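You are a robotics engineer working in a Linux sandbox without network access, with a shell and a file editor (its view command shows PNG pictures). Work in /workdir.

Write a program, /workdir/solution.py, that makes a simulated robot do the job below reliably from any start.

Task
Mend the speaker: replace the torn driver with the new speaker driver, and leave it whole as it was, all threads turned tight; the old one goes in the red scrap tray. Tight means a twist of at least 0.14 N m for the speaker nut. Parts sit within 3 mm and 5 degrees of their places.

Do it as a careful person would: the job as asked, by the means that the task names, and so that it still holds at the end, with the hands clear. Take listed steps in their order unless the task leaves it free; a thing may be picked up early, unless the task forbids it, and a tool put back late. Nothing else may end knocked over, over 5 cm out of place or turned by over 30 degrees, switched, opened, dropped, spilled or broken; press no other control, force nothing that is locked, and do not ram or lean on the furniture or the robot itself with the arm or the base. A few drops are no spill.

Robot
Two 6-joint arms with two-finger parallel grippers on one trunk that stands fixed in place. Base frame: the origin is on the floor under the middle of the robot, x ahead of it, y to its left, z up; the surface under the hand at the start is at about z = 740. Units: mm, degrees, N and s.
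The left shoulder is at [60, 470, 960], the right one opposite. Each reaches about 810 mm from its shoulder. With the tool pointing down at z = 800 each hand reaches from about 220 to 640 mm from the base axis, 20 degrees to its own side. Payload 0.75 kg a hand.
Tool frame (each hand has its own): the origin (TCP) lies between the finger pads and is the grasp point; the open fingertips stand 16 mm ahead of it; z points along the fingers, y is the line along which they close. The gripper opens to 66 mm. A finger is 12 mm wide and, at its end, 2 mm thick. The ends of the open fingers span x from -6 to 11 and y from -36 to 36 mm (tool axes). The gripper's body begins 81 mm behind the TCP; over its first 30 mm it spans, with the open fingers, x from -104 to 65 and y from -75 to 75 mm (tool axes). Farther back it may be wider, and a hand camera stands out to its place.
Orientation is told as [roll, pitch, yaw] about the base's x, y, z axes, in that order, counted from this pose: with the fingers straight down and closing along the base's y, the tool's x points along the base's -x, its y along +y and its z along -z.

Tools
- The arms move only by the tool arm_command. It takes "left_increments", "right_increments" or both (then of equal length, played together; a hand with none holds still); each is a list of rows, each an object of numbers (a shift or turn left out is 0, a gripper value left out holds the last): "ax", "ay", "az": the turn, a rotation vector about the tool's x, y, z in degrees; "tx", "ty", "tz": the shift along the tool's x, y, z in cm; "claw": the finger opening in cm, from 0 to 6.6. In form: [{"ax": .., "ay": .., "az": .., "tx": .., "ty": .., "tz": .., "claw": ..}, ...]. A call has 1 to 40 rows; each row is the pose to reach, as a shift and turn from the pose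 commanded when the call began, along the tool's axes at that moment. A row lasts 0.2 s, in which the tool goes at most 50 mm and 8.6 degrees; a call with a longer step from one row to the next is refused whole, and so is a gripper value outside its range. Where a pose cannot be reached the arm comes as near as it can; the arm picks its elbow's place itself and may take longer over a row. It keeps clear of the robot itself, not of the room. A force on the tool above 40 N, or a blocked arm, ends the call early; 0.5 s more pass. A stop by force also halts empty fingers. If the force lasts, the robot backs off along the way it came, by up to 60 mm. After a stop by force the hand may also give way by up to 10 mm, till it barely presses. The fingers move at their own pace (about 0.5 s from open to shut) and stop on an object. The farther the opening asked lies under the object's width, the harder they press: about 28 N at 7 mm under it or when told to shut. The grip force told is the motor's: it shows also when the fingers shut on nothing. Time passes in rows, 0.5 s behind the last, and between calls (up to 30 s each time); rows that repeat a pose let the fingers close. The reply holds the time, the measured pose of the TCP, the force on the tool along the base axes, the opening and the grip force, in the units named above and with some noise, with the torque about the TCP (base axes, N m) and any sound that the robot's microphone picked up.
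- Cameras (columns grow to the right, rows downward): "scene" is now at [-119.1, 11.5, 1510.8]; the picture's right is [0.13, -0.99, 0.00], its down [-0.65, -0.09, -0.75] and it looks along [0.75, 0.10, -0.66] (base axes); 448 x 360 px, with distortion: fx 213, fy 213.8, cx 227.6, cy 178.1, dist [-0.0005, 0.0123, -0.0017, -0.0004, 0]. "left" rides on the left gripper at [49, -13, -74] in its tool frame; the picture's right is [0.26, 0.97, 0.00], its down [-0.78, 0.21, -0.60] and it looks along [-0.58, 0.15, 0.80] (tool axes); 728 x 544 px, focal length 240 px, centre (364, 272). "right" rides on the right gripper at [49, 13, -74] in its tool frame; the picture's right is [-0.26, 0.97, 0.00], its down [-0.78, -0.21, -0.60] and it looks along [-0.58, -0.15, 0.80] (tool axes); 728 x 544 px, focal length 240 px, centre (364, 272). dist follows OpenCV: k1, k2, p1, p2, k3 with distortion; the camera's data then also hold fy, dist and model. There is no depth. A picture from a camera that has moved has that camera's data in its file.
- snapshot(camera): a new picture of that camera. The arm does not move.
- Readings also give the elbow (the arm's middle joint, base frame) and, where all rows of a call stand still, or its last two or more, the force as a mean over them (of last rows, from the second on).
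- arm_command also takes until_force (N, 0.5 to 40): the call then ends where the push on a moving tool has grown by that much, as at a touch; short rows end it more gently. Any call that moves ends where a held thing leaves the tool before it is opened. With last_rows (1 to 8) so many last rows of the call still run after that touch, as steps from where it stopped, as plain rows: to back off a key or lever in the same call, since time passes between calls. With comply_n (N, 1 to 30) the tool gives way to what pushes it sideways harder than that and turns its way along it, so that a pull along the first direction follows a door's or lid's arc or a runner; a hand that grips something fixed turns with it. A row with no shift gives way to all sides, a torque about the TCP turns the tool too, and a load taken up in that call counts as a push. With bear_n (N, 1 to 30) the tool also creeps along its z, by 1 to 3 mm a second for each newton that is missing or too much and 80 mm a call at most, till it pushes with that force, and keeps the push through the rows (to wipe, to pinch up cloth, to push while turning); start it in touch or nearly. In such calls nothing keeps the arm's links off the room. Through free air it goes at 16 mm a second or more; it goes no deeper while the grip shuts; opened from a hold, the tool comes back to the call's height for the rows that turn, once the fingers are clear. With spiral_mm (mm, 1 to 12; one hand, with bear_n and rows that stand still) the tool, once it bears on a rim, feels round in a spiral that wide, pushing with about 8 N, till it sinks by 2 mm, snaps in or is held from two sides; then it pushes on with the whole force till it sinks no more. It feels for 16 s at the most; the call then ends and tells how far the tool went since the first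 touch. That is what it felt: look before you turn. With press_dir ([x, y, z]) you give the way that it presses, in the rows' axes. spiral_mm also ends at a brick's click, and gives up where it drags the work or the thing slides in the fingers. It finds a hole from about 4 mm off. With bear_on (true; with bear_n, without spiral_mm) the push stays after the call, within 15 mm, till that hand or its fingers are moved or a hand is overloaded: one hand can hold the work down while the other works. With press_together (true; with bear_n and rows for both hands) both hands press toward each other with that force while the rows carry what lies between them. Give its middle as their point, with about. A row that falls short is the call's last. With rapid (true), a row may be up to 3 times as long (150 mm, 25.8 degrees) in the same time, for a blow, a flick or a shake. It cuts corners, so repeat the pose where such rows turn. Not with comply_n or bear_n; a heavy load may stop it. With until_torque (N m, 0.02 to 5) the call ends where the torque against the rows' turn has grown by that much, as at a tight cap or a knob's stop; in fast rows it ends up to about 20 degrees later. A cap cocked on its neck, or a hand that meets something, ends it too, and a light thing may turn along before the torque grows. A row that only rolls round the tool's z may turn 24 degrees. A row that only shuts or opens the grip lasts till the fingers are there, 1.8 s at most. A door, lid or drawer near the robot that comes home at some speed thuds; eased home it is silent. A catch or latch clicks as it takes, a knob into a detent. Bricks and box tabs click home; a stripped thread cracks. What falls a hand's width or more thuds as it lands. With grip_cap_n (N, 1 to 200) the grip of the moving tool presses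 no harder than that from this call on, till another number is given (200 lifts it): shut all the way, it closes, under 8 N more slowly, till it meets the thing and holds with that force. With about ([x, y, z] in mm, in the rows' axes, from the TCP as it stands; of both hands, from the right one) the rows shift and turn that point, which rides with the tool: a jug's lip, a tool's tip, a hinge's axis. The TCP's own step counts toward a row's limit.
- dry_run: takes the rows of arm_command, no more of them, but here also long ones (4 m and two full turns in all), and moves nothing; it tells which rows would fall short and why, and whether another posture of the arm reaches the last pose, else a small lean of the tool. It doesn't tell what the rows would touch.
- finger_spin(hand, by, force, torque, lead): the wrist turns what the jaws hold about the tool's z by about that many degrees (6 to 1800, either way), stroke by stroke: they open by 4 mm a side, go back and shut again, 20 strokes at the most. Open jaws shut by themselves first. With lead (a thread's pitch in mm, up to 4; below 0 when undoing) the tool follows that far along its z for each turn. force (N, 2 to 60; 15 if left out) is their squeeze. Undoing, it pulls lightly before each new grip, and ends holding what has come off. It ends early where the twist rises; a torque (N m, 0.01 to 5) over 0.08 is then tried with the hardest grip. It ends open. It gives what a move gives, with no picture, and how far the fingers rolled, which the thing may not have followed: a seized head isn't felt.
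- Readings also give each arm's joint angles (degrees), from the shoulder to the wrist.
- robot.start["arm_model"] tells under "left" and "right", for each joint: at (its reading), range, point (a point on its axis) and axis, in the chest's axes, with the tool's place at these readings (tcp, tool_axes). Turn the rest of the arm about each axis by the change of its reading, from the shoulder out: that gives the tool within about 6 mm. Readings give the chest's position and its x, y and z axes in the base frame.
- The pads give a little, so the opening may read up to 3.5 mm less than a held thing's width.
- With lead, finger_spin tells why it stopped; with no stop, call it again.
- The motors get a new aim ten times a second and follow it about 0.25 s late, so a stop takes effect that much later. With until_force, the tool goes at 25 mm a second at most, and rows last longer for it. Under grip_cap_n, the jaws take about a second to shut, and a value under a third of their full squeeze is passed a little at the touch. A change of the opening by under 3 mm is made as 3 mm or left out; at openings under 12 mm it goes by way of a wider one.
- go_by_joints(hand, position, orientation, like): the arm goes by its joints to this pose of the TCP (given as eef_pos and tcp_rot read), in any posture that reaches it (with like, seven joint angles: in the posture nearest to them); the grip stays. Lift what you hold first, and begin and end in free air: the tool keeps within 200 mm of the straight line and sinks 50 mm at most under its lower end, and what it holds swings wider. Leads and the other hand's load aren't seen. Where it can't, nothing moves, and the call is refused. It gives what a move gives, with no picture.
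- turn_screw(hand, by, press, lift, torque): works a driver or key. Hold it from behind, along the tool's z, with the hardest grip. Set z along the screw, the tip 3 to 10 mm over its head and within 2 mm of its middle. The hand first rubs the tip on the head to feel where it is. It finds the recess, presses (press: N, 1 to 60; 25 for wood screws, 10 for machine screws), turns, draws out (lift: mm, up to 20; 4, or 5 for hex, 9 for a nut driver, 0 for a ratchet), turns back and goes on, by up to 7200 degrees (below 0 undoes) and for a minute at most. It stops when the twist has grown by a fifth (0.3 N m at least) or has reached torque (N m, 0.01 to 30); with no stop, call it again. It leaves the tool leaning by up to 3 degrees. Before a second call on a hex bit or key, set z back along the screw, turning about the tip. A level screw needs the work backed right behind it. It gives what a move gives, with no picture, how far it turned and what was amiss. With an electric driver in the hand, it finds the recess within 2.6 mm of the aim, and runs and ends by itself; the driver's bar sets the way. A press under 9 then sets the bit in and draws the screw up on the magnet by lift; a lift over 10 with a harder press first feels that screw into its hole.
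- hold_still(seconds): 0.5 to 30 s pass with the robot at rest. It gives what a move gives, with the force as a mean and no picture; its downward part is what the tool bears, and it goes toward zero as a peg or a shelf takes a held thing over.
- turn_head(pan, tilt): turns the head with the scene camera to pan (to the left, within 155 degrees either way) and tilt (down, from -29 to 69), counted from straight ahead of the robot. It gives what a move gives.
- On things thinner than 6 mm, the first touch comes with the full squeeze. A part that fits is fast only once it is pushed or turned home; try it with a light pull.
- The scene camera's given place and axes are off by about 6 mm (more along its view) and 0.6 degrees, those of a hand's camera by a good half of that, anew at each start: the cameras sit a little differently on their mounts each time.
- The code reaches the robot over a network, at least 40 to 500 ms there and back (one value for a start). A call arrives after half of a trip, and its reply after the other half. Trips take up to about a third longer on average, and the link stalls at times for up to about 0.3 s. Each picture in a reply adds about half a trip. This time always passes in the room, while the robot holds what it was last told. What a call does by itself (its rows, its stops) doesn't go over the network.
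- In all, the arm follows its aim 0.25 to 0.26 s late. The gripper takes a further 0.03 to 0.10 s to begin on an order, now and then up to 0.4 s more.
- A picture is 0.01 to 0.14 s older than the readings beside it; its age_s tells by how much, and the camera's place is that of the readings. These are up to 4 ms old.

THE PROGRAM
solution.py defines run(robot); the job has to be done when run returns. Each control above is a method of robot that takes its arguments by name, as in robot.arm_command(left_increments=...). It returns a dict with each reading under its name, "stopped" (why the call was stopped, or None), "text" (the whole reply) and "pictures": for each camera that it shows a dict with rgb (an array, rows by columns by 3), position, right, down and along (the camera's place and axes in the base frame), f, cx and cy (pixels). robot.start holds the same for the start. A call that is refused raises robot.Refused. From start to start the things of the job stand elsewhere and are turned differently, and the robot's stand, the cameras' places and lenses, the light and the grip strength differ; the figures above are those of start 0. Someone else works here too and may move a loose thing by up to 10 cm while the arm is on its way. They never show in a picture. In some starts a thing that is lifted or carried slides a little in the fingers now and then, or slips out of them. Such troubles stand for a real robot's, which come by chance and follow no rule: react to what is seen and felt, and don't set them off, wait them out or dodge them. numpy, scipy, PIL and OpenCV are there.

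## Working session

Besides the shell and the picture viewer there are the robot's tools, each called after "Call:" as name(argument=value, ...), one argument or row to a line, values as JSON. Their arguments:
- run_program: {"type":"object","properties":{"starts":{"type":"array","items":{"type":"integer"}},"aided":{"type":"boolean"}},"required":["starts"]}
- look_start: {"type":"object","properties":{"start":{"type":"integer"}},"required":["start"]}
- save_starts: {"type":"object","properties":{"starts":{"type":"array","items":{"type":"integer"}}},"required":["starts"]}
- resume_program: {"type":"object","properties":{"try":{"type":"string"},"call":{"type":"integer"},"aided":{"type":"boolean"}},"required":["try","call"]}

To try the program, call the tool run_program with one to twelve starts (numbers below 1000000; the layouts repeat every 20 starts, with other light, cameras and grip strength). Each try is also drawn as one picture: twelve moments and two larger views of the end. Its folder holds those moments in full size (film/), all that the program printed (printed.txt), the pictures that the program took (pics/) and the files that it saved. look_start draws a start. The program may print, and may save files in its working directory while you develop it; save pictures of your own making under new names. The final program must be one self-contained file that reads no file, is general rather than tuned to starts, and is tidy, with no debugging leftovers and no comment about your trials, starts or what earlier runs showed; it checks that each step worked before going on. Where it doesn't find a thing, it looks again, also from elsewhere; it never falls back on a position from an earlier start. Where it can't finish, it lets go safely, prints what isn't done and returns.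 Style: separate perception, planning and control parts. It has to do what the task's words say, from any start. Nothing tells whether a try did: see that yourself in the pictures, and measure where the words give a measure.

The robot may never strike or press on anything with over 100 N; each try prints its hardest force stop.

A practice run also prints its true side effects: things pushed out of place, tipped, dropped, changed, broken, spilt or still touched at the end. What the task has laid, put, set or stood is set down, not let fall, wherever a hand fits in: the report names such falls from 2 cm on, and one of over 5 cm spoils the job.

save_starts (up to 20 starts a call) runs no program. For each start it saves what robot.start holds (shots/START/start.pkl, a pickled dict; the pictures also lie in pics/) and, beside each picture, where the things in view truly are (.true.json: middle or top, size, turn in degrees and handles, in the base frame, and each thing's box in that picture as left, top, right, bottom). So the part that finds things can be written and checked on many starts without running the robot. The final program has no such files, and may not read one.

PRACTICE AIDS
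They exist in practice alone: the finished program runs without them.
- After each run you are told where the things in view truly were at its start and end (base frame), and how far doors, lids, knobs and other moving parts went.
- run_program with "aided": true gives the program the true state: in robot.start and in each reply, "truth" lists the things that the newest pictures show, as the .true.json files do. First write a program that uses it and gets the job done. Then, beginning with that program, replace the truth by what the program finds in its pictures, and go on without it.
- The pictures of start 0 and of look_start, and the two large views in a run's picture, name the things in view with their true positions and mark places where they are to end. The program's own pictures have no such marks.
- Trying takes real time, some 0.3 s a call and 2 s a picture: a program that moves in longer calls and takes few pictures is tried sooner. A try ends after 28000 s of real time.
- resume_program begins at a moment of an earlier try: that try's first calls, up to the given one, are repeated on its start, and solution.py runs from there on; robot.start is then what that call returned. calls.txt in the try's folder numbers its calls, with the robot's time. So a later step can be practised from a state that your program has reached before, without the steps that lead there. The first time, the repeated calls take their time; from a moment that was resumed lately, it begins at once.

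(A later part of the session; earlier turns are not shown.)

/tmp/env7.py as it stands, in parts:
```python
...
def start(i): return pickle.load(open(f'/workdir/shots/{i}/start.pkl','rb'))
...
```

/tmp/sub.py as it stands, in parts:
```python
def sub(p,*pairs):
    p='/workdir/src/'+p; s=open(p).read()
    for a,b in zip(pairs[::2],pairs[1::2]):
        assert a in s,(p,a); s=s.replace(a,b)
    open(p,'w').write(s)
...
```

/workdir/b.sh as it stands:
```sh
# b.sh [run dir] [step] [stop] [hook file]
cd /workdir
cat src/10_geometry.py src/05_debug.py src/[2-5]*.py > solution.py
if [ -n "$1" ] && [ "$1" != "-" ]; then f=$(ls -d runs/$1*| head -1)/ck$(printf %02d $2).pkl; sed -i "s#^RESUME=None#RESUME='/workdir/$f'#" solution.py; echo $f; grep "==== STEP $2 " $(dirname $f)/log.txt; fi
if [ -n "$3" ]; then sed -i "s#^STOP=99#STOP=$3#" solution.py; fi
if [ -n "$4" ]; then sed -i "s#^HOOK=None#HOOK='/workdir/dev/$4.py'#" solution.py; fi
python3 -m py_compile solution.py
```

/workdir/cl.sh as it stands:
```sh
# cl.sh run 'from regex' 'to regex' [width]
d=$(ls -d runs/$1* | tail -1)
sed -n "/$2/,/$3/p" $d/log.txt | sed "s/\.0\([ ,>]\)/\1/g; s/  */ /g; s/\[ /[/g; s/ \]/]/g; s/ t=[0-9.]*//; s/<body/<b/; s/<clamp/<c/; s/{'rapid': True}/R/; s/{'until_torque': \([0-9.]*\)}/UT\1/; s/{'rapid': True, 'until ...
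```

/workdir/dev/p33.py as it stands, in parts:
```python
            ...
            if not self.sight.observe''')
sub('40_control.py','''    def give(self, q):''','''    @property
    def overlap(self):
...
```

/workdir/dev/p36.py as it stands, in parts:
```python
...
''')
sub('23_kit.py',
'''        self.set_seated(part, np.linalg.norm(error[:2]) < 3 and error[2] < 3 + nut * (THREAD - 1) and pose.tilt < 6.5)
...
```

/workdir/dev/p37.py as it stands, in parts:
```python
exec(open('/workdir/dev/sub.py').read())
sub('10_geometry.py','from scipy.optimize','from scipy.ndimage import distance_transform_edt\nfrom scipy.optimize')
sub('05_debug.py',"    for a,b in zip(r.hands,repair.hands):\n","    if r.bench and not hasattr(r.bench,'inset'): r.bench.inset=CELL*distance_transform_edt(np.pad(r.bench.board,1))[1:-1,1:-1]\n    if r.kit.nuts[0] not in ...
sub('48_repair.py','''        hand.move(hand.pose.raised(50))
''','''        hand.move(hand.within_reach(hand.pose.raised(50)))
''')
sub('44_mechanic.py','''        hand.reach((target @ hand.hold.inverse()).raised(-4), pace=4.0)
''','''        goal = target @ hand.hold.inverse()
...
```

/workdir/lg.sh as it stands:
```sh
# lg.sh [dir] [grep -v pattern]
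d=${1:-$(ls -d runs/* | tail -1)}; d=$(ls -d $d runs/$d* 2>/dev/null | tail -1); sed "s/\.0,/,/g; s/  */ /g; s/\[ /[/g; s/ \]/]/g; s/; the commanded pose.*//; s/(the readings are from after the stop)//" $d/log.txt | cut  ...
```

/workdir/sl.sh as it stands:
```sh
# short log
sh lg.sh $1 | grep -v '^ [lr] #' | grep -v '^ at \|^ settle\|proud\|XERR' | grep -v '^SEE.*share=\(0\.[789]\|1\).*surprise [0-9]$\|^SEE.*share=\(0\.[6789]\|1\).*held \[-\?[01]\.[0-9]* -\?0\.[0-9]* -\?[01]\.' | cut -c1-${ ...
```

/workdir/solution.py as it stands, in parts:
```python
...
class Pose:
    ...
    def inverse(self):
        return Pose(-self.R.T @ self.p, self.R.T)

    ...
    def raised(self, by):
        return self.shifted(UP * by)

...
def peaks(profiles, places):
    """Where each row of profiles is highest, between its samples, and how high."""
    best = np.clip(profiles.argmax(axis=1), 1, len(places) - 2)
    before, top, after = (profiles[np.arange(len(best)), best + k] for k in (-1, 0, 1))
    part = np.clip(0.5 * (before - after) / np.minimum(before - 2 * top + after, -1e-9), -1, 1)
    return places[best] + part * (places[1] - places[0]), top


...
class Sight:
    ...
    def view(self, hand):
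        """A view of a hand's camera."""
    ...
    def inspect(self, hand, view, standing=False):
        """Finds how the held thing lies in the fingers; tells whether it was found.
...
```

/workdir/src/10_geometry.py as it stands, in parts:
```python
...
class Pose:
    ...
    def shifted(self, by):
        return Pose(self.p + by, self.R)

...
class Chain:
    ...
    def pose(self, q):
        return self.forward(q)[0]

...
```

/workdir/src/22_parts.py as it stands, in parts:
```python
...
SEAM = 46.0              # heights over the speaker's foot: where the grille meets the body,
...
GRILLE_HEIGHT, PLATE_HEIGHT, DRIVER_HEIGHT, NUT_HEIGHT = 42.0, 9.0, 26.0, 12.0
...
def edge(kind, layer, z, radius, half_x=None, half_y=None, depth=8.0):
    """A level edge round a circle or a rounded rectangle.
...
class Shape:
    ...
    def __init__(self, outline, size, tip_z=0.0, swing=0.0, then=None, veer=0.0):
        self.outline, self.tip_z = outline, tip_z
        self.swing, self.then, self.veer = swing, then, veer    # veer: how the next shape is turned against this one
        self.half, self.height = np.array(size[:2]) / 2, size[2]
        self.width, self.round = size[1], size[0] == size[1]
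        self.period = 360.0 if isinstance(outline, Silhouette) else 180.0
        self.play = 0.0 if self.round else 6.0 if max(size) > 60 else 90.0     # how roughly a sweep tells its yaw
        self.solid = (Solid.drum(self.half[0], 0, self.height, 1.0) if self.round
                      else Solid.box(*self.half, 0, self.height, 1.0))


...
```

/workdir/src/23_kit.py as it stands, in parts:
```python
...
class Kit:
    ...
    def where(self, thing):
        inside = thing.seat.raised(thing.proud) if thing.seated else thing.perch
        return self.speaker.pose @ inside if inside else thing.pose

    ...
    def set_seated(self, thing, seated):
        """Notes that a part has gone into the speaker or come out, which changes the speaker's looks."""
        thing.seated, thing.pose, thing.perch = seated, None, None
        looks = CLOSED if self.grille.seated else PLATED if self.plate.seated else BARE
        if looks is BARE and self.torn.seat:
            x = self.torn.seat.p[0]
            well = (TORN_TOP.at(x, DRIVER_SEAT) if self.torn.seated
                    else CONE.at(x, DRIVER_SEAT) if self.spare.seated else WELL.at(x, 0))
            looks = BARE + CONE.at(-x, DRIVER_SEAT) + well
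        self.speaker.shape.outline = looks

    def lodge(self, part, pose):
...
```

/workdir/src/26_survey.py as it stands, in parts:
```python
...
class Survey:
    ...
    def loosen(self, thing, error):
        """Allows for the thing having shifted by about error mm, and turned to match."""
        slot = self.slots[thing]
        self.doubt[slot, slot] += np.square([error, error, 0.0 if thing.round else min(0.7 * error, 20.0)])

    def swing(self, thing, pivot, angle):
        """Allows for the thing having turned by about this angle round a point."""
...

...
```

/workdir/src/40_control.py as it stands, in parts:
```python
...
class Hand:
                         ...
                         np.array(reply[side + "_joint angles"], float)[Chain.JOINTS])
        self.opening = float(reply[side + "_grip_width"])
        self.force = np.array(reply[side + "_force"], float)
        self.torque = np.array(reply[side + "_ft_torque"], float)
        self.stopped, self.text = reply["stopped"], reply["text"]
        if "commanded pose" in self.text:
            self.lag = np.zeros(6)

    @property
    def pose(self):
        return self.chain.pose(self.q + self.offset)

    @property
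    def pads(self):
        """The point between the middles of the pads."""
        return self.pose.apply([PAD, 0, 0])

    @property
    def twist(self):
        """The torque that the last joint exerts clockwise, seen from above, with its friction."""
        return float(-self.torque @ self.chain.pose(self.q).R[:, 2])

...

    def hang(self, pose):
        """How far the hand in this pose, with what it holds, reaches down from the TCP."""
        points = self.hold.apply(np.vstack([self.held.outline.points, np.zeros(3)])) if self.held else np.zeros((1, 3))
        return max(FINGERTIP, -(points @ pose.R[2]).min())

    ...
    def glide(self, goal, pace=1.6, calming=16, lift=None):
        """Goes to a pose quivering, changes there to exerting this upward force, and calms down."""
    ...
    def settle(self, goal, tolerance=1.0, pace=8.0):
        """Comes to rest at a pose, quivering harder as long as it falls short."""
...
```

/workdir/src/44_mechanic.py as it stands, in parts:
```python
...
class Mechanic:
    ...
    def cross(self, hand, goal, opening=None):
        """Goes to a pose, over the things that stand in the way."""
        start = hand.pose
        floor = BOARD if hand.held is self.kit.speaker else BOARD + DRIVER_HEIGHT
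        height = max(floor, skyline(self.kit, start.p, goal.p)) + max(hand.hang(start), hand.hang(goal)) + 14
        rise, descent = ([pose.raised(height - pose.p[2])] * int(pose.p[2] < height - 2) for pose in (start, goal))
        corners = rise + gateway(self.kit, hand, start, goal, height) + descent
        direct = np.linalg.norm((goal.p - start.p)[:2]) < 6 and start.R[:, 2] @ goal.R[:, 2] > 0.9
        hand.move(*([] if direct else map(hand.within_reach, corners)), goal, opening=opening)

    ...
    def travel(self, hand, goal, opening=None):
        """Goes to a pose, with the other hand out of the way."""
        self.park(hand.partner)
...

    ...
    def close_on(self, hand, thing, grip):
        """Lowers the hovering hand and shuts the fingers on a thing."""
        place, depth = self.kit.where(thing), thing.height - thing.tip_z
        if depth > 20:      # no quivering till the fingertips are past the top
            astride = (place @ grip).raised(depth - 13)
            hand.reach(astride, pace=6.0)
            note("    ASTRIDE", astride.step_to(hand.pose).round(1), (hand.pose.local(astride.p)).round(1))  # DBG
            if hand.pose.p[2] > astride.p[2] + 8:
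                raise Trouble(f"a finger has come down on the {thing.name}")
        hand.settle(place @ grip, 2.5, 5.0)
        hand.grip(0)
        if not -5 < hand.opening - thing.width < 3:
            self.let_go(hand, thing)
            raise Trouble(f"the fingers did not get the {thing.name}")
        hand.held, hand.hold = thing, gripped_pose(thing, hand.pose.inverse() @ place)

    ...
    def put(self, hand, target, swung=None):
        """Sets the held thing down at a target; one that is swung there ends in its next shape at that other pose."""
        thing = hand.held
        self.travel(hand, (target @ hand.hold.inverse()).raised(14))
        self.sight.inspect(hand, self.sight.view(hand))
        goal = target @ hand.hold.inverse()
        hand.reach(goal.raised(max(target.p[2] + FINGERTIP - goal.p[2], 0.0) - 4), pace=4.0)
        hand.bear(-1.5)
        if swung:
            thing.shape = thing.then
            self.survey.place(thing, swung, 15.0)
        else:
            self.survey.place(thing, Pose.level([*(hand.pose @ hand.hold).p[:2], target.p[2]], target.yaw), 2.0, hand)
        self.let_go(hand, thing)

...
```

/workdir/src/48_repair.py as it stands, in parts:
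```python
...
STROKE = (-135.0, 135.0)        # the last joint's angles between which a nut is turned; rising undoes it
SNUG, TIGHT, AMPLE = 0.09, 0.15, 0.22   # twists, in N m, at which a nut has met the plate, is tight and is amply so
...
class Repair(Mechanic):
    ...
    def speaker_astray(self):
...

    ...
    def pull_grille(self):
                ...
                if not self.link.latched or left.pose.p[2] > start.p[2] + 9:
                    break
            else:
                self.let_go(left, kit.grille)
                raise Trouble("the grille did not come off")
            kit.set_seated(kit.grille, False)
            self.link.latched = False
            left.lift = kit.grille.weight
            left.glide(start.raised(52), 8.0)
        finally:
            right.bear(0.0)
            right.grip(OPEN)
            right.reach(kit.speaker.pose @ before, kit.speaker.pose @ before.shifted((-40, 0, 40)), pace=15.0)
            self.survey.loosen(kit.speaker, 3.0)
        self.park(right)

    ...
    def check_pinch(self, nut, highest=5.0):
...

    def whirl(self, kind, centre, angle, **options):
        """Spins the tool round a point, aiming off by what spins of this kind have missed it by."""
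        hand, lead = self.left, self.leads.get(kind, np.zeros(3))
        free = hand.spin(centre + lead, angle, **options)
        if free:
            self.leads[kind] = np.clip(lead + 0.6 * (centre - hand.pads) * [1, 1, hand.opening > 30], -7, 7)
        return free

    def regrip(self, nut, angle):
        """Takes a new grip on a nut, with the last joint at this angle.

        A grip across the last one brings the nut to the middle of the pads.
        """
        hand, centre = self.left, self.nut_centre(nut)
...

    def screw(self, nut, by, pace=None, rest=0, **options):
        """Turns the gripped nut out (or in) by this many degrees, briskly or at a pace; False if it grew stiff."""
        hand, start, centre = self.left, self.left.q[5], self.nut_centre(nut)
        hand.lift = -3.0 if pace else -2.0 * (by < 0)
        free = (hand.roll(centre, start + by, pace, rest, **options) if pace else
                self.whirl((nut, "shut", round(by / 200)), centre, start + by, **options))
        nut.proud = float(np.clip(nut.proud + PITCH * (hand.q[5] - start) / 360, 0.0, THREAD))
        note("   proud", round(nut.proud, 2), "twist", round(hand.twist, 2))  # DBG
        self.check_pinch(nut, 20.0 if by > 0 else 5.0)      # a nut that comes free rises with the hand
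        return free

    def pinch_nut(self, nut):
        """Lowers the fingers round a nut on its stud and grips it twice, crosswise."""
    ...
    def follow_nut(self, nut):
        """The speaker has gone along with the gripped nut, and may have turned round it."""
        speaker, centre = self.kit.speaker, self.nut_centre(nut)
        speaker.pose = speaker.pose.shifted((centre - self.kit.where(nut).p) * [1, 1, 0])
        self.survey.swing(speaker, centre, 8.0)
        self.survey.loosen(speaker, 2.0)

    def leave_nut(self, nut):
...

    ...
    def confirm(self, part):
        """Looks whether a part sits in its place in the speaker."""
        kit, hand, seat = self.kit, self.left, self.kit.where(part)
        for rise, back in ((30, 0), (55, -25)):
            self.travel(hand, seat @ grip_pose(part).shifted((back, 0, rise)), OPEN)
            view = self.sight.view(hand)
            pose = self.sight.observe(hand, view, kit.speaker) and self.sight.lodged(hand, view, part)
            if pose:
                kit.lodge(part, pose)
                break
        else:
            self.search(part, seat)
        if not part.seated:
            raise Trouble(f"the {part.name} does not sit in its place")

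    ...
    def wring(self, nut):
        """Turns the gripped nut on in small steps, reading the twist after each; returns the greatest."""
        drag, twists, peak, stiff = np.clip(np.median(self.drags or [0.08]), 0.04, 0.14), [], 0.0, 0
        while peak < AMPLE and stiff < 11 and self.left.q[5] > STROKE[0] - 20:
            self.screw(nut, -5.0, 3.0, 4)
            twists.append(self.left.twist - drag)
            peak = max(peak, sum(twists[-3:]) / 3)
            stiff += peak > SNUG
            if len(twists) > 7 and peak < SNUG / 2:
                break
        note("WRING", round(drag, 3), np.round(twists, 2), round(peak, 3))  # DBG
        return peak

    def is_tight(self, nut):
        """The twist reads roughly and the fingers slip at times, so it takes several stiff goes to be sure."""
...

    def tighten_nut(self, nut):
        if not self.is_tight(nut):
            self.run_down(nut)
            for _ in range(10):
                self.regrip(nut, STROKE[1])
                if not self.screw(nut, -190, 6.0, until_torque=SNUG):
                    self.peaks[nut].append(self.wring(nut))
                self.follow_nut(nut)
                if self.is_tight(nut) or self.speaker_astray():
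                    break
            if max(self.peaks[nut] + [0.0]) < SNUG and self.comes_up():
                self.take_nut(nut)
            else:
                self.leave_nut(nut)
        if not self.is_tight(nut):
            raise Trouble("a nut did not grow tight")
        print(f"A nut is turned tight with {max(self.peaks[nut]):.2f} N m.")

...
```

```bash
cd /workdir && cat dev/sub.py && cat > /tmp/e1.py <<'EOF'
exec(open('/workdir/dev/sub.py').read())
sub('40_control.py','''    def hang(self, pose):''','''    @property
    def leeway(self):
        """The room to leave under the hand: a light thing may slide down to the fingertips."""
        return max(14.0, self.overlap if self.held and self.held.weight < 2 else 0.0)

    def hang(self, pose):''')
sub('44_mechanic.py','max(hand.hang(start), hand.hang(goal)) + 14','max(hand.hang(start), hand.hang(goal)) + hand.leeway',
 '(target @ hand.hold.inverse()).raised(14))','(target @ hand.hold.inverse()).raised(hand.leeway))',
 '''        place, depth = self.kit.where(thing), thing.height - thing.tip_z
        if depth > 20:      # no quivering till the fingertips are past the top
            astride = (place @ grip).raised(depth - 13)
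''','''        place, depth = self.kit.where(thing), thing.brim - thing.tip_z
        if thing.brim < thing.height:
            hand.settle((place @ grip).raised(depth + 8))
        if depth > 12:      # no quivering till the fingertips are past the brim
            astride = (place @ grip).raised(depth - 13)
''')
sub('22_parts.py','''        self.half, self.height = np.array(size[:2]) / 2, size[2]
''','''        self.half, self.height = np.array(size[:2]) / 2, size[2]
        self.brim = self.height                                 # up to where it has its full width
''')
sub('23_kit.py','''        self.speaker.shape.outline = looks
''','''        self.speaker.shape.outline, self.speaker.shape.brim = looks, SEAM + GRILLE_HEIGHT * self.grille.seated
''')
sub('48_repair.py','''            left.glide(start.raised(52), 8.0)
''','''            left.glide(start.raised(52), 8.0)
            self.sight.inspect(left, self.sight.view(left))
''',
'''    def screw(self, nut, by, pace=None, rest=0, **options):
        """Turns the gripped nut out (or in) by this many degrees, briskly or at a pace; False if it grew stiff."""
''','''    def turn_nut(self, nut, by, pace=None, rest=0, **options):
        """Turns the gripped nut out (or in) by this many degrees, briskly or at a pace; False if it grew stiff."""
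''',
'''        self.check_pinch(nut, 20.0 if by > 0 else 5.0)      # a nut that comes free rises with the hand
''','''        return free

    def screw(self, nut, by, pace=None, **options):
        """The same, making sure that the fingers still hold the nut."""
        free = self.turn_nut(nut, by, pace, **options)
        self.check_pinch(nut, 20.0 if by > 0 else 5.0)      # a nut that comes free rises with the hand
''',
'''        """Turns the gripped nut on in small steps, reading the twist after each; returns the greatest."""
        drag, twists, peak, stiff = np.clip(np.median(self.drags or [0.08]), 0.04, 0.14), [], 0.0, 0
        while peak < AMPLE and stiff < 11 and self.left.q[5] > STROKE[0] - 20:
            self.screw(nut, -5.0, 3.0, 4)
            twists.append(self.left.twist - drag)
''','''        """Turns the gripped nut on in small steps, reading the twist after each; returns the greatest.

        The pads roll round a nut that stands fast; the opening narrows as they come to their edge.
        """
        hand, narrowest = self.left, self.left.opening - 0.9
        drag, twists, peak, stiff = np.clip(np.median(self.drags or [0.08]), 0.04, 0.14), [], 0.0, 0
        while peak < AMPLE and stiff < 11 and hand.q[5] > STROKE[0] - 20 and hand.opening > narrowest:
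            self.turn_nut(nut, -5.0, 3.0, 4)
            twists.append(hand.twist - drag)
''',
'''            for _ in range(10):
                self.regrip(nut, STROKE[1])
                if not self.screw(nut, -190, 6.0, until_torque=SNUG):
                    self.peaks[nut].append(self.wring(nut))
                self.follow_nut(nut)
                if self.is_tight(nut) or self.speaker_astray():
                    break
''','''            for _ in range(10):
                self.regrip(nut, STROKE[1])
                stiff = not self.screw(nut, -190, 6.0, until_torque=SNUG)
                centre = self.left.pads
                if stiff:
                    self.peaks[nut].append(self.wring(nut))
                self.follow_nut(nut)
                if self.is_tight(nut) or self.speaker_astray():
                    break
                if np.linalg.norm((self.left.pads - centre)[:2]) > 4:
                    self.leave_nut(nut)
                    self.pinch_nut(nut)
''',
'''        for rise, back in ((30, 0), (55, -25)):
            self.travel(hand, seat @''','''        for rise, back in ((30, 0), (55, -25))[::-1 if part in kit.nuts else 1]:
            self.travel(hand, seat @''',
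'tries=8','tries=12')
EOF
python3 /tmp/e1.py && sh b.sh - && grep -n "def turn_nut" -A18 solution.py; grep -n "height" src/44_mechanic.py src/48_repair.py src/30_plan.py | cut -c1-170
```

```text
def sub(p,*pairs):
    p='/workdir/src/'+p; s=open(p).read()
    for a,b in zip(pairs[::2],pairs[1::2]):
        assert a in s,(p,a); s=s.replace(a,b)
    open(p,'w').write(s)
def between(p,a,b,new):
    p='/workdir/src/'+p; s=open(p).read()
    i=s.index(a); j=s.index(b,i) if b else len(s)
    open(p,'w').write(s[:i]+new+s[j:])
2220:    def turn_nut(self, nut, by, pace=None, rest=0, **options):
2221-        """Turns the gripped nut out (or in) by this many degrees, briskly or at a pace; False if it grew stiff."""
2222-        hand, start, centre = self.left, self.left.q[5], self.nut_centre(nut)
2223-        hand.lift = -3.0 if pace else -2.0 * (by < 0)
2224-        free = (hand.roll(centre, start + by, pace, rest, **options) if pace else
2225-                self.whirl((nut, "shut", round(by / 200)), centre, start + by, **options))
2226-        nut.proud = float(np.clip(nut.proud + PITCH * (hand.q[5] - start) / 360, 0.0, THREAD))
2227-        note("   proud", round(nut.proud, 2), "twist", round(hand.twist, 2))  # DBG
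2228-        return free
2229-
2230-    def screw(self, nut, by, pace=None, **options):
2231-        """The same, making sure that the fingers still hold the nut."""
2232-        free = self.turn_nut(nut, by, pace, **options)
2233-        self.check_pinch(nut, 20.0 if by > 0 else 5.0)      # a nut that comes free rises with the hand
2234-        return free
2235-
2236-    def pinch_nut(self, nut):
2237-        """Lowers the fingers round a nut on its stud and grips it twice, crosswise."""
2238-        hand = self.left
src/44_mechanic.py:31:        height = max(floor, skyline(self.kit, start.p, goal.p)) + max(hand.hang(start), hand.hang(goal)) + hand.leeway
src/44_mechanic.py:32:        rise, descent = ([pose.raised(height - pose.p[2])] * int(pose.p[2] < height - 2) for pose in (start, goal))
src/44_mechanic.py:33:        corners = rise + gateway(self.kit, hand, start, goal, height) + descent
src/44_mechanic.py:48:        self.travel(hand, viewpoint(hand, thing.pose.p + UP * thing.height / 2, rise, spin), None if hand.held else OPEN)
src/44_mechanic.py:130:        if thing.brim < thing.height:
src/44_mechanic.py:149:        hand.reach(hand.pose @ Pose((0, 0, -45)) if thing.fallen else hand.pose.raised(thing.height - thing.tip_z + 14), pace=10.0)
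src/48_repair.py:365:        """Lowers the held part onto its seat; ledges are the heights over it at which it may catch."""
src/48_repair.py:517:        top = (speaker.pose @ carry.grip).raised(speaker.height - speaker.tip_z)
src/30_plan.py:37:        """The height at which a thing lies that has come down at this point."""
src/30_plan.py:95:def gateway(kit, hand, start, goal, height):
src/30_plan.py:105:    gates = [Pose(speaker.pose.apply([inside[0], y, height - speaker.pose.p[2]]), inner.R) for y in (flank, -flank)]
src/30_plan.py:110:    """The height of what stands near the way between two points."""
src/30_plan.py:112:    tops = [thing.pose.p[2] + thing.height for thing in kit.standing()
src/30_plan.py:143:    return thing.height - grip.p[2] + FINGERTIP + 9
```

```bash
cd /workdir && cat > /tmp/e2.py <<'EOF'
exec(open('/workdir/dev/sub.py').read())
sub('48_repair.py','''        speaker.pose = speaker.pose.shifted((centre - self.kit.where(nut).p) * [1, 1, 0])
        self.survey.swing(speaker, centre, 8.0)
        self.survey.loosen(speaker, 2.0)
''','''        shift = (centre - self.kit.where(nut).p) * [1, 1, 0]
        speaker.pose = speaker.pose.shifted(shift)
        self.survey.swing(speaker, centre, 8.0)
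        self.survey.loosen(speaker, max(2.0, 0.6 * np.linalg.norm(shift)))
''')
EOF
python3 /tmp/e2.py && sh b.sh - && rm -rf src_bak10 && cp -r src src_bak10
```

```text
(no output)
```

Call:
run_program(
  starts=[140,142,143,145,147,148,150,153,154,156,157,159],
  aided=true,
)

```text
start 140: the program ran to its end; ended at 1720 s after 620 calls; force stops 0; side effects: none; picture: runs/039_start140/film.png
truly, at the start (base frame, mm): speaker body middle [518.0, 199.0, 789.0], turned -121.0 degrees; speaker driver middle [446.0, -20.0, 763.0], turned 27.0 degrees; speaker grille middle [518.0, 199.0, 817.0], turned -121.0 degrees; red scrap tray top [558.0, -215.0, 744.0], turned -94.0 degrees; scrap tray middle [558.0, -215.0, 750.0], turned -94.0 degrees; work board middle [541.0, 185.0, 745.0], turned -94.0 degrees; speaker leaflet middle [714.0, 173.0, 883.0], turned -94.0 degrees
truly, at the end (base frame, mm): speaker body middle [524.0, 201.0, 789.0], turned -120.0 degrees; speaker grille middle [524.0, 201.0, 817.0], turned -120.0 degrees; torn driver middle [560.0, -215.0, 757.0], turned -153.0 degrees; red scrap tray top [560.0, -213.0, 744.0], turned -94.0 degrees; scrap tray middle [560.0, -213.0, 750.0], turned -94.0 degrees; work board middle [541.0, 185.0, 745.0], turned -94.0 degrees
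A nut is turned tight with 0.23 N m.
A nut is turned tight with 0.23 N m.
The speaker is mended and the torn driver lies in the scrap tray.

start 142: the program ran to its end; ended at 1877 s after 621 calls; force stops 0; side effects: none; picture: runs/039_start142/film.png
truly, at the start (base frame, mm): speaker body middle [437.0, 280.0, 789.0], turned -131.0 degrees; speaker driver middle [553.0, 124.0, 763.0], turned -155.0 degrees; speaker grille middle [437.0, 280.0, 817.0], turned -131.0 degrees; red scrap tray top [547.0, -194.0, 744.0], turned -71.0 degrees; work board middle [551.0, 243.0, 745.0], turned -93.0 degrees; scrap tray middle [547.0, -194.0, 750.0], turned -71.0 degrees; speaker leaflet middle [724.0, 233.0, 883.0], turned -93.0 degrees
truly, at the end (base frame, mm): speaker body middle [441.0, 282.0, 789.0], turned -127.0 degrees; speaker grille middle [441.0, 282.0, 817.0], turned -127.0 degrees; torn driver middle [549.0, -193.0, 757.0], turned -162.0 degrees; red scrap tray top [547.0, -194.0, 744.0], turned -71.0 degrees; work board middle [551.0, 242.0, 745.0], turned -93.0 degrees; scrap tray middle [547.0, -194.0, 750.0], turned -71.0 degrees
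A nut is turned tight with 0.21 N m.
A nut is turned tight with 0.23 N m.
The speaker is mended and the torn driver lies in the scrap tray.

start 143: the program ran to its end; ended at 1673 s after 638 calls; force stops 0; side effects: none; picture: runs/039_start143/film.png
truly, at the start (base frame, mm): speaker body middle [476.0, 279.0, 789.0], turned -107.0 degrees; speaker driver middle [308.0, 161.0, 763.0], turned -125.0 degrees; speaker grille middle [476.0, 279.0, 817.0], turned -107.0 degrees; red scrap tray top [390.0, -284.0, 744.0], turned -111.0 degrees; work board middle [463.0, 148.0, 745.0], turned -92.0 degrees; speaker leaflet middle [637.0, 141.0, 883.0], turned -92.0 degrees; scrap tray middle [390.0, -284.0, 750.0], turned -111.0 degrees
truly, at the end (base frame, mm): speaker body middle [483.0, 285.0, 789.0], turned -105.0 degrees; speaker grille middle [483.0, 285.0, 817.0], turned -105.0 degrees; torn driver middle [392.0, -283.0, 757.0], turned -141.0 degrees; red scrap tray top [391.0, -283.0, 744.0], turned -111.0 degrees; scrap tray middle [391.0, -283.0, 750.0], turned -111.0 degrees; work board middle [464.0, 148.0, 745.0], turned -92.0 degrees
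A nut is turned tight with 0.20 N m.
A nut is turned tight with 0.21 N m.
The speaker is mended and the torn driver lies in the scrap tray.

start 145: the program ran to its end; ended at 2009 s after 725 calls; force stops 0; side effects: none; picture: runs/039_start145/film.png
truly, at the start (base frame, mm): speaker body middle [462.0, 209.0, 789.0], turned -113.0 degrees; speaker driver middle [336.0, 98.0, 763.0], turned 37.0 degrees; speaker grille middle [462.0, 209.0, 817.0], turned -113.0 degrees; red scrap tray top [452.0, -304.0, 744.0], turned -117.0 degrees; work board middle [479.0, 125.0, 745.0], turned -89.0 degrees; scrap tray middle [452.0, -304.0, 750.0], turned -117.0 degrees; speaker leaflet middle [652.0, 128.0, 883.0], turned -89.0 degrees
truly, at the end (base frame, mm): speaker body middle [465.0, 207.0, 789.0], turned -112.0 degrees; speaker grille middle [465.0, 207.0, 817.0], turned -112.0 degrees; torn driver middle [455.0, -303.0, 757.0], turned -146.0 degrees; red scrap tray top [453.0, -303.0, 744.0], turned -117.0 degrees; scrap tray middle [453.0, -303.0, 750.0], turned -117.0 degrees; work board middle [479.0, 125.0, 745.0], turned -89.0 degrees
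A nut is turned tight with 0.24 N m.
A nut is turned tight with 0.24 N m.
The speaker is mended and the torn driver lies in the scrap tray.

start 147: the program ran to its end; ended at 1757 s after 655 calls; force stops 0; side effects: none; picture: runs/039_start147/film.png
truly, at the start (base frame, mm): speaker body middle [521.0, -102.0, 789.0], turned -87.0 degrees; speaker driver middle [445.0, 188.0, 763.0], turned 90.0 degrees; speaker grille middle [521.0, -102.0, 817.0], turned -87.0 degrees; red scrap tray top [450.0, -361.0, 744.0], turned -98.0 degrees; work board middle [527.0, 99.0, 745.0], turned -89.0 degrees; scrap tray middle [450.0, -361.0, 750.0], turned -98.0 degrees; speaker leaflet middle [701.0, 103.0, 883.0], turned -89.0 degrees
truly, at the end (base frame, mm): speaker body middle [520.0, -97.0, 789.0], turned -88.0 degrees; speaker grille middle [520.0, -97.0, 817.0], turned -88.0 degrees; torn driver middle [454.0, -363.0, 757.0], turned -158.0 degrees; red scrap tray top [456.0, -360.0, 744.0], turned -98.0 degrees; scrap tray middle [456.0, -360.0, 750.0], turned -98.0 degrees
A nut is turned tight with 0.18 N m.
A nut is turned tight with 0.24 N m.
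The speaker is mended and the torn driver lies in the scrap tray.

start 148: the program ran to its end; ended at 870 s after 315 calls; force stops 0; side effects: none; picture: runs/039_start148/film.png
truly, at the start (base frame, mm): speaker body middle [456.0, 229.0, 789.0], turned -72.0 degrees; speaker driver middle [430.0, 22.0, 763.0], turned -41.0 degrees; speaker grille middle [456.0, 229.0, 817.0], turned -72.0 degrees; red scrap tray top [427.0, -215.0, 744.0], turned -76.0 degrees; work board middle [454.0, 206.0, 745.0], turned -88.0 degrees; speaker leaflet middle [627.0, 211.0, 883.0], turned -88.0 degrees; scrap tray middle [427.0, -215.0, 750.0], turned -76.0 degrees
truly, at the end (base frame, mm): speaker body middle [298.0, 265.0, 789.0], turned -90.0 degrees; speaker driver middle [298.0, 292.0, 798.0], turned -90.0 degrees; speaker driver middle [298.0, 238.0, 798.0], turned -163.0 degrees; driver clamp middle [414.0, 95.0, 754.0], turned -89.0 degrees; speaker nut middle [248.0, 150.0, 756.0], turned 165.0 degrees; speaker nut middle [251.0, -39.0, 756.0], turned -109.0 degrees; speaker grille middle [467.0, 157.0, 771.0], turned -89.0 degrees; torn driver middle [427.0, -215.0, 757.0], turned -109.0 degrees; red scrap tray top [427.0, -214.0, 744.0], turned -76.0 degrees; scrap tray middle [427.0, -214.0, 750.0], turned -76.0 degrees; work board middle [454.0, 206.0, 745.0], turned -88.0 degrees; speaker leaflet middle [628.0, 211.0, 883.0], turned -88.0 degrees
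Gave up fitting the clamp plate, as the clamp plate is out of reach.
Not done: fitting the clamp plate; screwing the first nut on; screwing the second nut on and tight; screwing the first nut tight; pressing the grille on; putting the speaker back; making sure that the grille is latched; drawing the hands back.

start 150: the program ran to its end; ended at 1604 s after 578 calls; force stops 0; side effects: none; picture: runs/039_start150/film.png
truly, at the start (base frame, mm): speaker body middle [410.0, 86.0, 789.0], turned -110.0 degrees; speaker driver middle [394.0, -73.0, 763.0], turned 132.0 degrees; speaker grille middle [410.0, 86.0, 817.0], turned -110.0 degrees; red scrap tray top [475.0, -382.0, 744.0], turned -80.0 degrees; work board middle [447.0, 18.0, 745.0], turned -90.0 degrees; speaker leaflet middle [621.0, 19.0, 883.0], turned -90.0 degrees; scrap tray middle [475.0, -382.0, 750.0], turned -80.0 degrees
truly, at the end (base frame, mm): speaker body middle [411.0, 77.0, 789.0], turned -111.0 degrees; speaker grille middle [411.0, 77.0, 817.0], turned -111.0 degrees; torn driver middle [479.0, -384.0, 757.0], turned -171.0 degrees; red scrap tray top [479.0, -382.0, 744.0], turned -80.0 degrees; scrap tray middle [479.0, -382.0, 750.0], turned -80.0 degrees
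A nut is turned tight with 0.23 N m.
A nut is turned tight with 0.26 N m.
The speaker is mended and the torn driver lies in the scrap tray.

start 153: the program ran to its end; ended at 1646 s after 614 calls; force stops 0; side effects: none; picture: runs/039_start153/film.png
truly, at the start (base frame, mm): speaker body middle [448.0, 166.0, 789.0], turned -133.0 degrees; speaker driver middle [498.0, -118.0, 763.0], turned -148.0 degrees; speaker grille middle [448.0, 166.0, 817.0], turned -133.0 degrees; red scrap tray top [436.0, -394.0, 744.0], turned -122.0 degrees; work board middle [521.0, 68.0, 745.0], turned -86.0 degrees
truly, at the end (base frame, mm): speaker body middle [454.0, 174.0, 789.0], turned -133.0 degrees; speaker grille middle [454.0, 174.0, 817.0], turned -133.0 degrees; torn driver middle [440.0, -398.0, 757.0], turned 177.0 degrees; red scrap tray top [440.0, -393.0, 744.0], turned -122.0 degrees; scrap tray middle [440.0, -393.0, 750.0], turned -122.0 degrees
A nut is turned tight with 0.22 N m.
A nut is turned tight with 0.23 N m.
The speaker is mended and the torn driver lies in the scrap tray.

start 154: the program ran to its end; ended at 2166 s after 788 calls; force stops 0; side effects: none; picture: runs/039_start154/film.png
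truly, at the start (base frame, mm): speaker body middle [399.0, 286.0, 789.0], turned -73.0 degrees; speaker driver middle [452.0, 108.0, 763.0], turned 46.0 degrees; speaker grille middle [399.0, 286.0, 817.0], turned -73.0 degrees; red scrap tray top [566.0, -235.0, 744.0], turned -117.0 degrees; work board middle [495.0, 175.0, 745.0], turned -90.0 degrees; speaker leaflet middle [669.0, 175.0, 883.0], turned -90.0 degrees
truly, at the end (base frame, mm): speaker body middle [399.0, 283.0, 789.0], turned -75.0 degrees; speaker grille middle [399.0, 283.0, 817.0], turned -75.0 degrees; torn driver middle [568.0, -234.0, 757.0], turned -146.0 degrees; red scrap tray top [568.0, -235.0, 744.0], turned -117.0 degrees; scrap tray middle [568.0, -235.0, 750.0], turned -117.0 degrees; work board middle [495.0, 175.0, 745.0], turned -90.0 degrees
A nut is turned tight with 0.17 N m.
A nut is turned tight with 0.25 N m.
The speaker is mended and the torn driver lies in the scrap tray.

start 156: the program ran to its end; ended at 1652 s after 620 calls; force stops 0; side effects: none; picture: runs/039_start156/film.png
truly, at the start (base frame, mm): speaker body middle [519.0, 265.0, 789.0], turned -69.0 degrees; speaker driver middle [402.0, 249.0, 763.0], turned -121.0 degrees; speaker grille middle [519.0, 265.0, 817.0], turned -69.0 degrees; red scrap tray top [532.0, -178.0, 744.0], turned -85.0 degrees; scrap tray middle [532.0, -178.0, 750.0], turned -85.0 degrees; work board middle [526.0, 269.0, 745.0], turned -89.0 degrees
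truly, at the end (base frame, mm): speaker body middle [527.0, 262.0, 789.0], turned -70.0 degrees; speaker grille middle [527.0, 262.0, 817.0], turned -70.0 degrees; torn driver middle [536.0, -176.0, 757.0], turned -145.0 degrees; red scrap tray top [533.0, -177.0, 744.0], turned -85.0 degrees; work board middle [526.0, 269.0, 745.0], turned -89.0 degrees; scrap tray middle [533.0, -177.0, 750.0], turned -85.0 degrees; speaker leaflet middle [700.0, 272.0, 883.0], turned -89.0 degrees
A nut is turned tight with 0.23 N m.
A nut is turned tight with 0.24 N m.
The speaker is mended and the torn driver lies in the scrap tray.

start 157: the program ran to its end; ended at 1947 s after 629 calls; force stops 0; side effects: none; picture: runs/039_start157/film.png
truly, at the start (base frame, mm): speaker body middle [507.0, 185.0, 789.0], turned -58.0 degrees; speaker driver middle [583.0, 17.0, 763.0], turned -85.0 degrees; speaker grille middle [507.0, 185.0, 817.0], turned -58.0 degrees; red scrap tray top [589.0, -324.0, 744.0], turned -87.0 degrees; work board middle [547.0, 97.0, 745.0], turned -86.0 degrees; speaker leaflet middle [720.0, 108.0, 883.0], turned -86.0 degrees; scrap tray middle [589.0, -324.0, 750.0], turned -87.0 degrees
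truly, at the end (base frame, mm): speaker body middle [519.0, 178.0, 789.0], turned -52.0 degrees; speaker grille middle [519.0, 178.0, 817.0], turned -52.0 degrees; torn driver middle [594.0, -326.0, 757.0], turned -177.0 degrees; red scrap tray top [594.0, -322.0, 744.0], turned -87.0 degrees; scrap tray middle [594.0, -322.0, 750.0], turned -87.0 degrees
A nut is turned tight with 0.24 N m.
A nut is turned tight with 0.28 N m.
The speaker is mended and the torn driver lies in the scrap tray.

start 159: the program ran to its end; ended at 1783 s after 624 calls; force stops 0; side effects: none; picture: runs/039_start159/film.png
truly, at the start (base frame, mm): speaker body middle [390.0, 91.0, 789.0], turned -59.0 degrees; speaker driver middle [522.0, -113.0, 763.0], turned -22.0 degrees; speaker grille middle [390.0, 91.0, 817.0], turned -59.0 degrees; red scrap tray top [530.0, -321.0, 744.0], turned -54.0 degrees; work board middle [522.0, 89.0, 745.0], turned -92.0 degrees; scrap tray middle [530.0, -321.0, 750.0], turned -54.0 degrees; speaker leaflet middle [695.0, 82.0, 883.0], turned -92.0 degrees
truly, at the end (base frame, mm): speaker body middle [387.0, 81.0, 789.0], turned -59.0 degrees; speaker grille middle [387.0, 81.0, 817.0], turned -59.0 degrees; torn driver middle [532.0, -320.0, 757.0], turned -173.0 degrees; red scrap tray top [534.0, -319.0, 744.0], turned -54.0 degrees; scrap tray middle [534.0, -319.0, 750.0], turned -54.0 degrees
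A nut is turned tight with 0.23 N m.
A nut is turned tight with 0.21 N m.
The speaker is mended and the torn driver lies in the scrap tray.
```

```bash
cd /workdir; grep -n "TROUBLE" runs/039_*/log.txt | cut -c1-160; sh sl.sh 039_start148 200 | sed -n '/STEP 6/,$p' | head -70
```

```text
runs/039_start142/log.txt:306:TROUBLE the clamp plate slipped out of the fingers 
runs/039_start142/log.txt:796:TROUBLE a nut did not grow tight 
runs/039_start148/log.txt:314:TROUBLE the clamp plate slipped out of the fingers 
runs/039_start148/log.txt:352:TROUBLE the torn driver slipped out of the fingers 
runs/039_start148/log.txt:437:TROUBLE the clamp plate is out of reach 
runs/039_start148/log.txt:468:TROUBLE the clamp plate is out of reach 
runs/039_start148/log.txt:469:TROUBLE the grille is out of reach 
runs/039_start148/log.txt:470:TROUBLE the clamp plate is out of reach 
runs/039_start148/log.txt:471:TROUBLE the grille is out of reach 
runs/039_start148/log.txt:472:TROUBLE the clamp plate is out of reach 
runs/039_start148/log.txt:473:TROUBLE the grille is out of reach 
runs/039_start148/log.txt:474:TROUBLE the clamp plate is out of reach 
runs/039_start148/log.txt:475:TROUBLE the grille is out of reach 
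runs/039_start148/log.txt:476:TROUBLE the clamp plate is out of reach 
runs/039_start148/log.txt:477:TROUBLE the grille is out of reach 
runs/039_start148/log.txt:478:TROUBLE the clamp plate is out of reach 
runs/039_start153/log.txt:116:TROUBLE the new driver has been moved 
runs/039_start154/log.txt:1033:TROUBLE a nut did not grow tight 
runs/039_start156/log.txt:319:TROUBLE the fingers did not get the torn driver 
runs/039_start156/log.txt:618:TROUBLE a nut did not grow tight 
runs/039_start156/log.txt:782:TROUBLE a nut did not grow tight 
runs/039_start157/log.txt:839:TROUBLE a nut did not grow tight 
==== STEP 6 taking the clamp plate off call 205 real 688 cpu 32
TROUBLE the clamp plate slipped out of the fingers 
SEE 34 l clamp plate n=141 share=0.48 part [-1.2 0.4 -4. 2.2 4.4 -0.2]
SEE 36 l clamp plate n=132 share=0.48 part [-0.3 0.5 -4.3 3.4 7.3 0.1]
 LIES 0
==== STEP 7 finding the torn driver call 222 real 735 cpu 42
WELLS {-27.0: 0.873015873015873, 27.0: 0.0}
==== STEP 8 putting the torn driver in the scrap tray call 224 real 740 cpu 43
TROUBLE the torn driver slipped out of the fingers 
SEE 44 l torn driver n=64 share=0.98 part [2.9 1.4 4.4 1.8 -8.9 -0.1]
SEE 48 r torn driver n=64 share=0.86 held [-0.3 -1.4 -2.5 2.9 -2.2 -0.]
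 LIES 0
==== STEP 9 fitting the new driver call 265 real 830 cpu 51
STAGE 16.0 [0. 0.] [-1.8 1.7 8.2 0.8 0.4 -0.2] [4.9 -6.2 -1.6] true [-0.1 0.4 9.] yaw -158.0 tilt 1 body [328, 86, 789.0] -85.0 0
STAGE 6 [0. 0.] [-1.9 2. -0.3 0.5 0.4 -0.2] [2.4 -3.7 -1.6] true [-0.1 0.4 1.] yaw -158.0 tilt 1 body [328, 86, 789.0] -85.0 0
SEE 60 l new driver n=48 share=1.00 part [-0.4 0.2 -0.6 0.2 1.6 -0.]
==== STEP 10 fitting the clamp plate call 292 real 908 cpu 55
TROUBLE the clamp plate is out of reach 
SEE 61 l speaker n=182 share=0.93 shape 0 step [-3.1 4.6 2.3 1.2 0.6 0.] surprise 11
 ASTRIDE [1.1 -0.4 -0.7 -0. -0.2 -0.1] [0.5 -1. -0.7]
TROUBLE the clamp plate is out of reach 
TROUBLE the grille is out of reach 
TROUBLE the clamp plate is out of reach 
TROUBLE the grille is out of reach 
TROUBLE the clamp plate is out of reach 
TROUBLE the grille is out of reach 
TROUBLE the clamp plate is out of reach 
TROUBLE the grille is out of reach 
TROUBLE the clamp plate is out of reach 
TROUBLE the grille is out of reach 
TROUBLE the clamp plate is out of reach 
Gave up fitting the clamp plate, as the clamp plate is out of reach.
Not done: fitting the clamp plate; screwing the first nut on; screwing the second nut on and tight; screwing the first nut tight; pressing the grille on; putting the speaker back; making sure that the
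```

View /workdir/runs/039_start148/film.png

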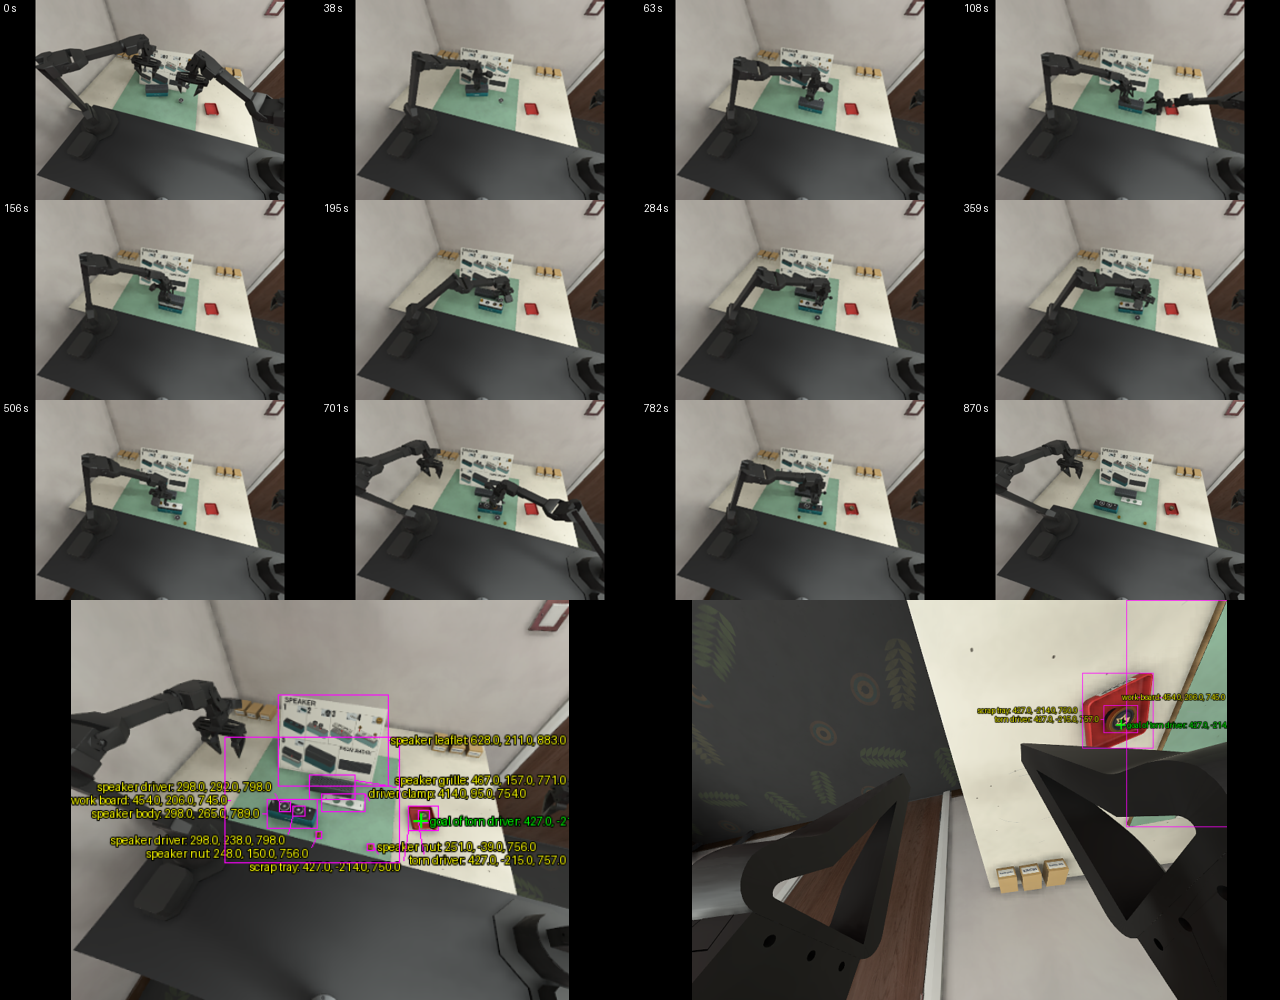

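```bash
cd /workdir && sh cl.sh 039_start148 'STEP 6' 'STEP 7' 230; grep -n "STEP 2" -A60 runs/039_start148/log.txt | grep -o "<grille [^>]*>" | tail -2; grep -n "TROUBLE the torn" -B4 -A3 runs/039_start148/log.txt | cut -c1-250
```

```text
==== STEP 6 taking the clamp plate off call 205 real 688 cpu 32
 l #206 n=22 p=[333.2 62. 891.2] q6=151 lag=[-0.4 0.8 -1. 0.1 0.5 0.3] F=[-4.3 5.4 -0.1] T=[-0.05 0.05 -0.04] w=65.9 g=0 <b 330 87 789 y-84 t0> <c 331 87 815 y-84 t0>
SEE 30 l speaker n=154 share=1.00 shape 0 step [1.8 -1.1 -0.6 0.2 -0.1 -0.] surprise 2
 l #208 n=3 p=[334.8 84.5 846.2] q6=150 lag=[-0.6 -1.1 1.1 0.2 -0.4 -0.5] F=[3.5 -5.3 -2.5] T=[-0.03 0.08 0.07] w=62.1 g=0.1 <b 330 87 789 y-84 t0> <c 331 87 815 y-84 t0>
SEE 31 l speaker n=131 share=0.94 shape 0 step [0.3 -0.1 0.6 0.1 -0.3 0.] surprise 1
 l #210 n=19 p=[332.5 89.8 842.5] q6=150 lag=[0. -0.3 -0.1 -0. -0.2 -0.3] F=[1.1 -0.9 -0.8] T=[0.04 -0.01 0.03] w=62.1 g=0 <b 330 87 789 y-84 t0> <c 331 87 815 y-84 t0>
 l #211 n=19 p=[332.6 89.1 844.2] q6=150 lag=[-0. -0. -0.2 0. -0. 0.] F=[-0.1 -0.5 -0.8] T=[0.07 0.01 0.04] w=62.1 g=0.1 <b 330 87 789 y-84 t0> <c 331 87 815 y-84 t0>
 l #212 n=23 p=[334. 88.9 828.6] q6=149 lag=[0.1 0.1 -0.1 0. 0.1 0.2] F=[1.6 -1.4 -1.4] T=[0.08 0. -0.03] w=62.1 g=0.1 <b 330 87 789 y-84 t0> <c 331 87 815 y-84 t0>
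 l #213 n=2 p=[332.4 89.1 828.6] q6=149 lag=[-0.1 0.1 -0.1 0. -0.1 -0.] F=[-0.4 1.3 -0.1] T=[-0.12 0.02 0.03] w=45.1 g=32.7 <b 330 87 789 y-84 t0> <c 331 87 816 y-84 t1>
SEE 32 l clamp plate n=178 share=0.89 held [-1.5 0.1 -0.2 -0.3 -0.5 -0.1]
 l #215 n=27 p=[330.5 88.9 854.9] q6=149 lag=[-0.2 -0. -0. 0. -0.3 -0.] F=[-3.2 3.7 -1.8] T=[-0.04 -0.03 0.01] w=45.1 g=33.1 <b 330 87 789 y-84 t0> <c 329 88 842 y-84 t1>
 l #216 n=17 p=[389.5 99.5 872.1] q6=143 lag=[0. 0. 0. 0. 0. 0.] F=[-2.3 2.3 0.3] T=[-0.04 0.07 0.07] w=0 g=25.4 stopped in row 5 (left hand): the held thing left the tool <b 330 87 789 y-84 t0> <c 414 95 754 y-89 t180>
TROUBLE the clamp plate slipped out of the fingers 
 l #217 n=4 p=[332.8 58.7 916.1] q6=152 lag=[0.1 -0.5 -1.5 0.4 0.5 0.1] F=[1. -0.6 -3.] T=[0. -0.01 -0.08] w=65.9 g=0 <b 330 87 789 y-84 t0> <c 414 95 754 y-89 t180>
SEE 33 l speaker n=86 share=0.92 shape 0 step [-0.7 -1.5 2.5 0.1 -0. -0.5] surprise 2
SEE 34 l clamp plate n=141 share=0.48 part [-1.2 0.4 -4. 2.2 4.4 -0.2]
 l #219 n=3 p=[335.5 102.2 952.4] q6=148 lag=[0.1 -0.8 0.7 0.1 0.7 -0.1] F=[4.3 -5.8 0.] T=[0. -0.1 0.06] w=65.9 g=0.1 <b 330 87 789 y-84 t0> <c 414 95 754 y-89 t180>
SEE 35 l speaker n=42 share=0.88 shape 0 step [0.5 0.5 1.6 0.2 -0.1 -0.] surprise 1
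SEE 36 l clamp plate n=132 share=0.48 part [-0.3 0.5 -4.3 3.4 7.3 0.1]
 l #221 n=28 p=[389.2 97.8 914.2] q6=-0 lag=[-0.3 0.5 0.2 -0.2 -0.5 -0.3] F=[-4. 4.7 -0.3] T=[-0.01 -0.02 0.08] w=65.9 g=0.1 <b 330 87 789 y-84 t0> <c 414 95 754 y-89 t180>
SEE 37 l clamp plate n=233 share=0.85 shape 0 step [24.7 -4.8 -0. -0.2 -0. -4.8] surprise 1
 LIES 0
==== STEP 7 finding the torn driver call 222 real 735 cpu 42
<grille 466.0 157.0 771.0 y-90.0 t0>
<grille 466.0 157.0 771.0 y-90.0 t0>
348-    settle [-1.2  0.9 -1.1  0.1  0.1  0.1]
349-  r #235 t=660.9 n=2 p=[336.8  58.9 821.5] q6=-40 lag=[-0.   0.  -0.   0.1  0.   0. ] F=[-1.7 -4.   0.9] T=[ 0.06 -0.02  0.02] w=39.0 g=32.7   <body 330.0 87.0 789.0 y-84.0 t0> <driver 333.0 60.0 798.0 y-84.0 t0>
350-SEE 42 r torn driver n=64 share=0.98 held [-0.3 -0.2  0.2  0.1  0.7 -0.1]
351-  r #237 t=664.0 n=27 p=[335.1  58.5 838.9] q6=-39 lag=[0. 0. 0. 0. 0. 0.] F=[-1.3 -3.1  0.6] T=[ 0.04 -0.02  0.02] w=0.0 g=22.5  stopped in row 8 (right hand): the held thing left the tool <body 330.0 87.0 789.0 y-84.0 t0> <driver 332.0 59.0 805
352:TROUBLE the torn driver slipped out of the fingers 
353-  r #238 t=665.1 n=2 p=[334.6  58.9 839. ] q6=-39 lag=[ 0.   0.  -0.1 -0.3  0.1  0.1] F=[-1.5  0.4  0.3] T=[-0.02 -0.02 -0.04] w=13.1 g=0.0   <body 330.0 87.0 789.0 y-84.0 t0> <driver 332.0 59.0 805.0 y-88.0 t8>
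354-  r #239 t=666.4 n=3 p=[333.7  56.8 862.7] q6=-38 lag=[ 0.  -0.8 -1.2 -0.1  0.9  0.5] F=[ 1.3  0.8 -3.5] T=[ 0.04 -0.02  0.05] w=13.1 g=0.2   <body 330.0 87.0 789.0 y-84.0 t0> <driver 332.0 59.0 805.0 y-88.0 t8>
355-  r #240 t=672.0 n=25 p=[ 338.6 -469.9  998.3] q6=-3 lag=[ 1.  -0.6 -0.8 -2.   0.5  1.6] F=[-0.3  0.3 -2.1] T=[ 0.02 -0.07 -0.01] w=13.1 g=0.1   <body 330.0 87.0 789.0 y-84.0 t0> <driver 332.0 59.0 805.0 y-88.0 t8>
```

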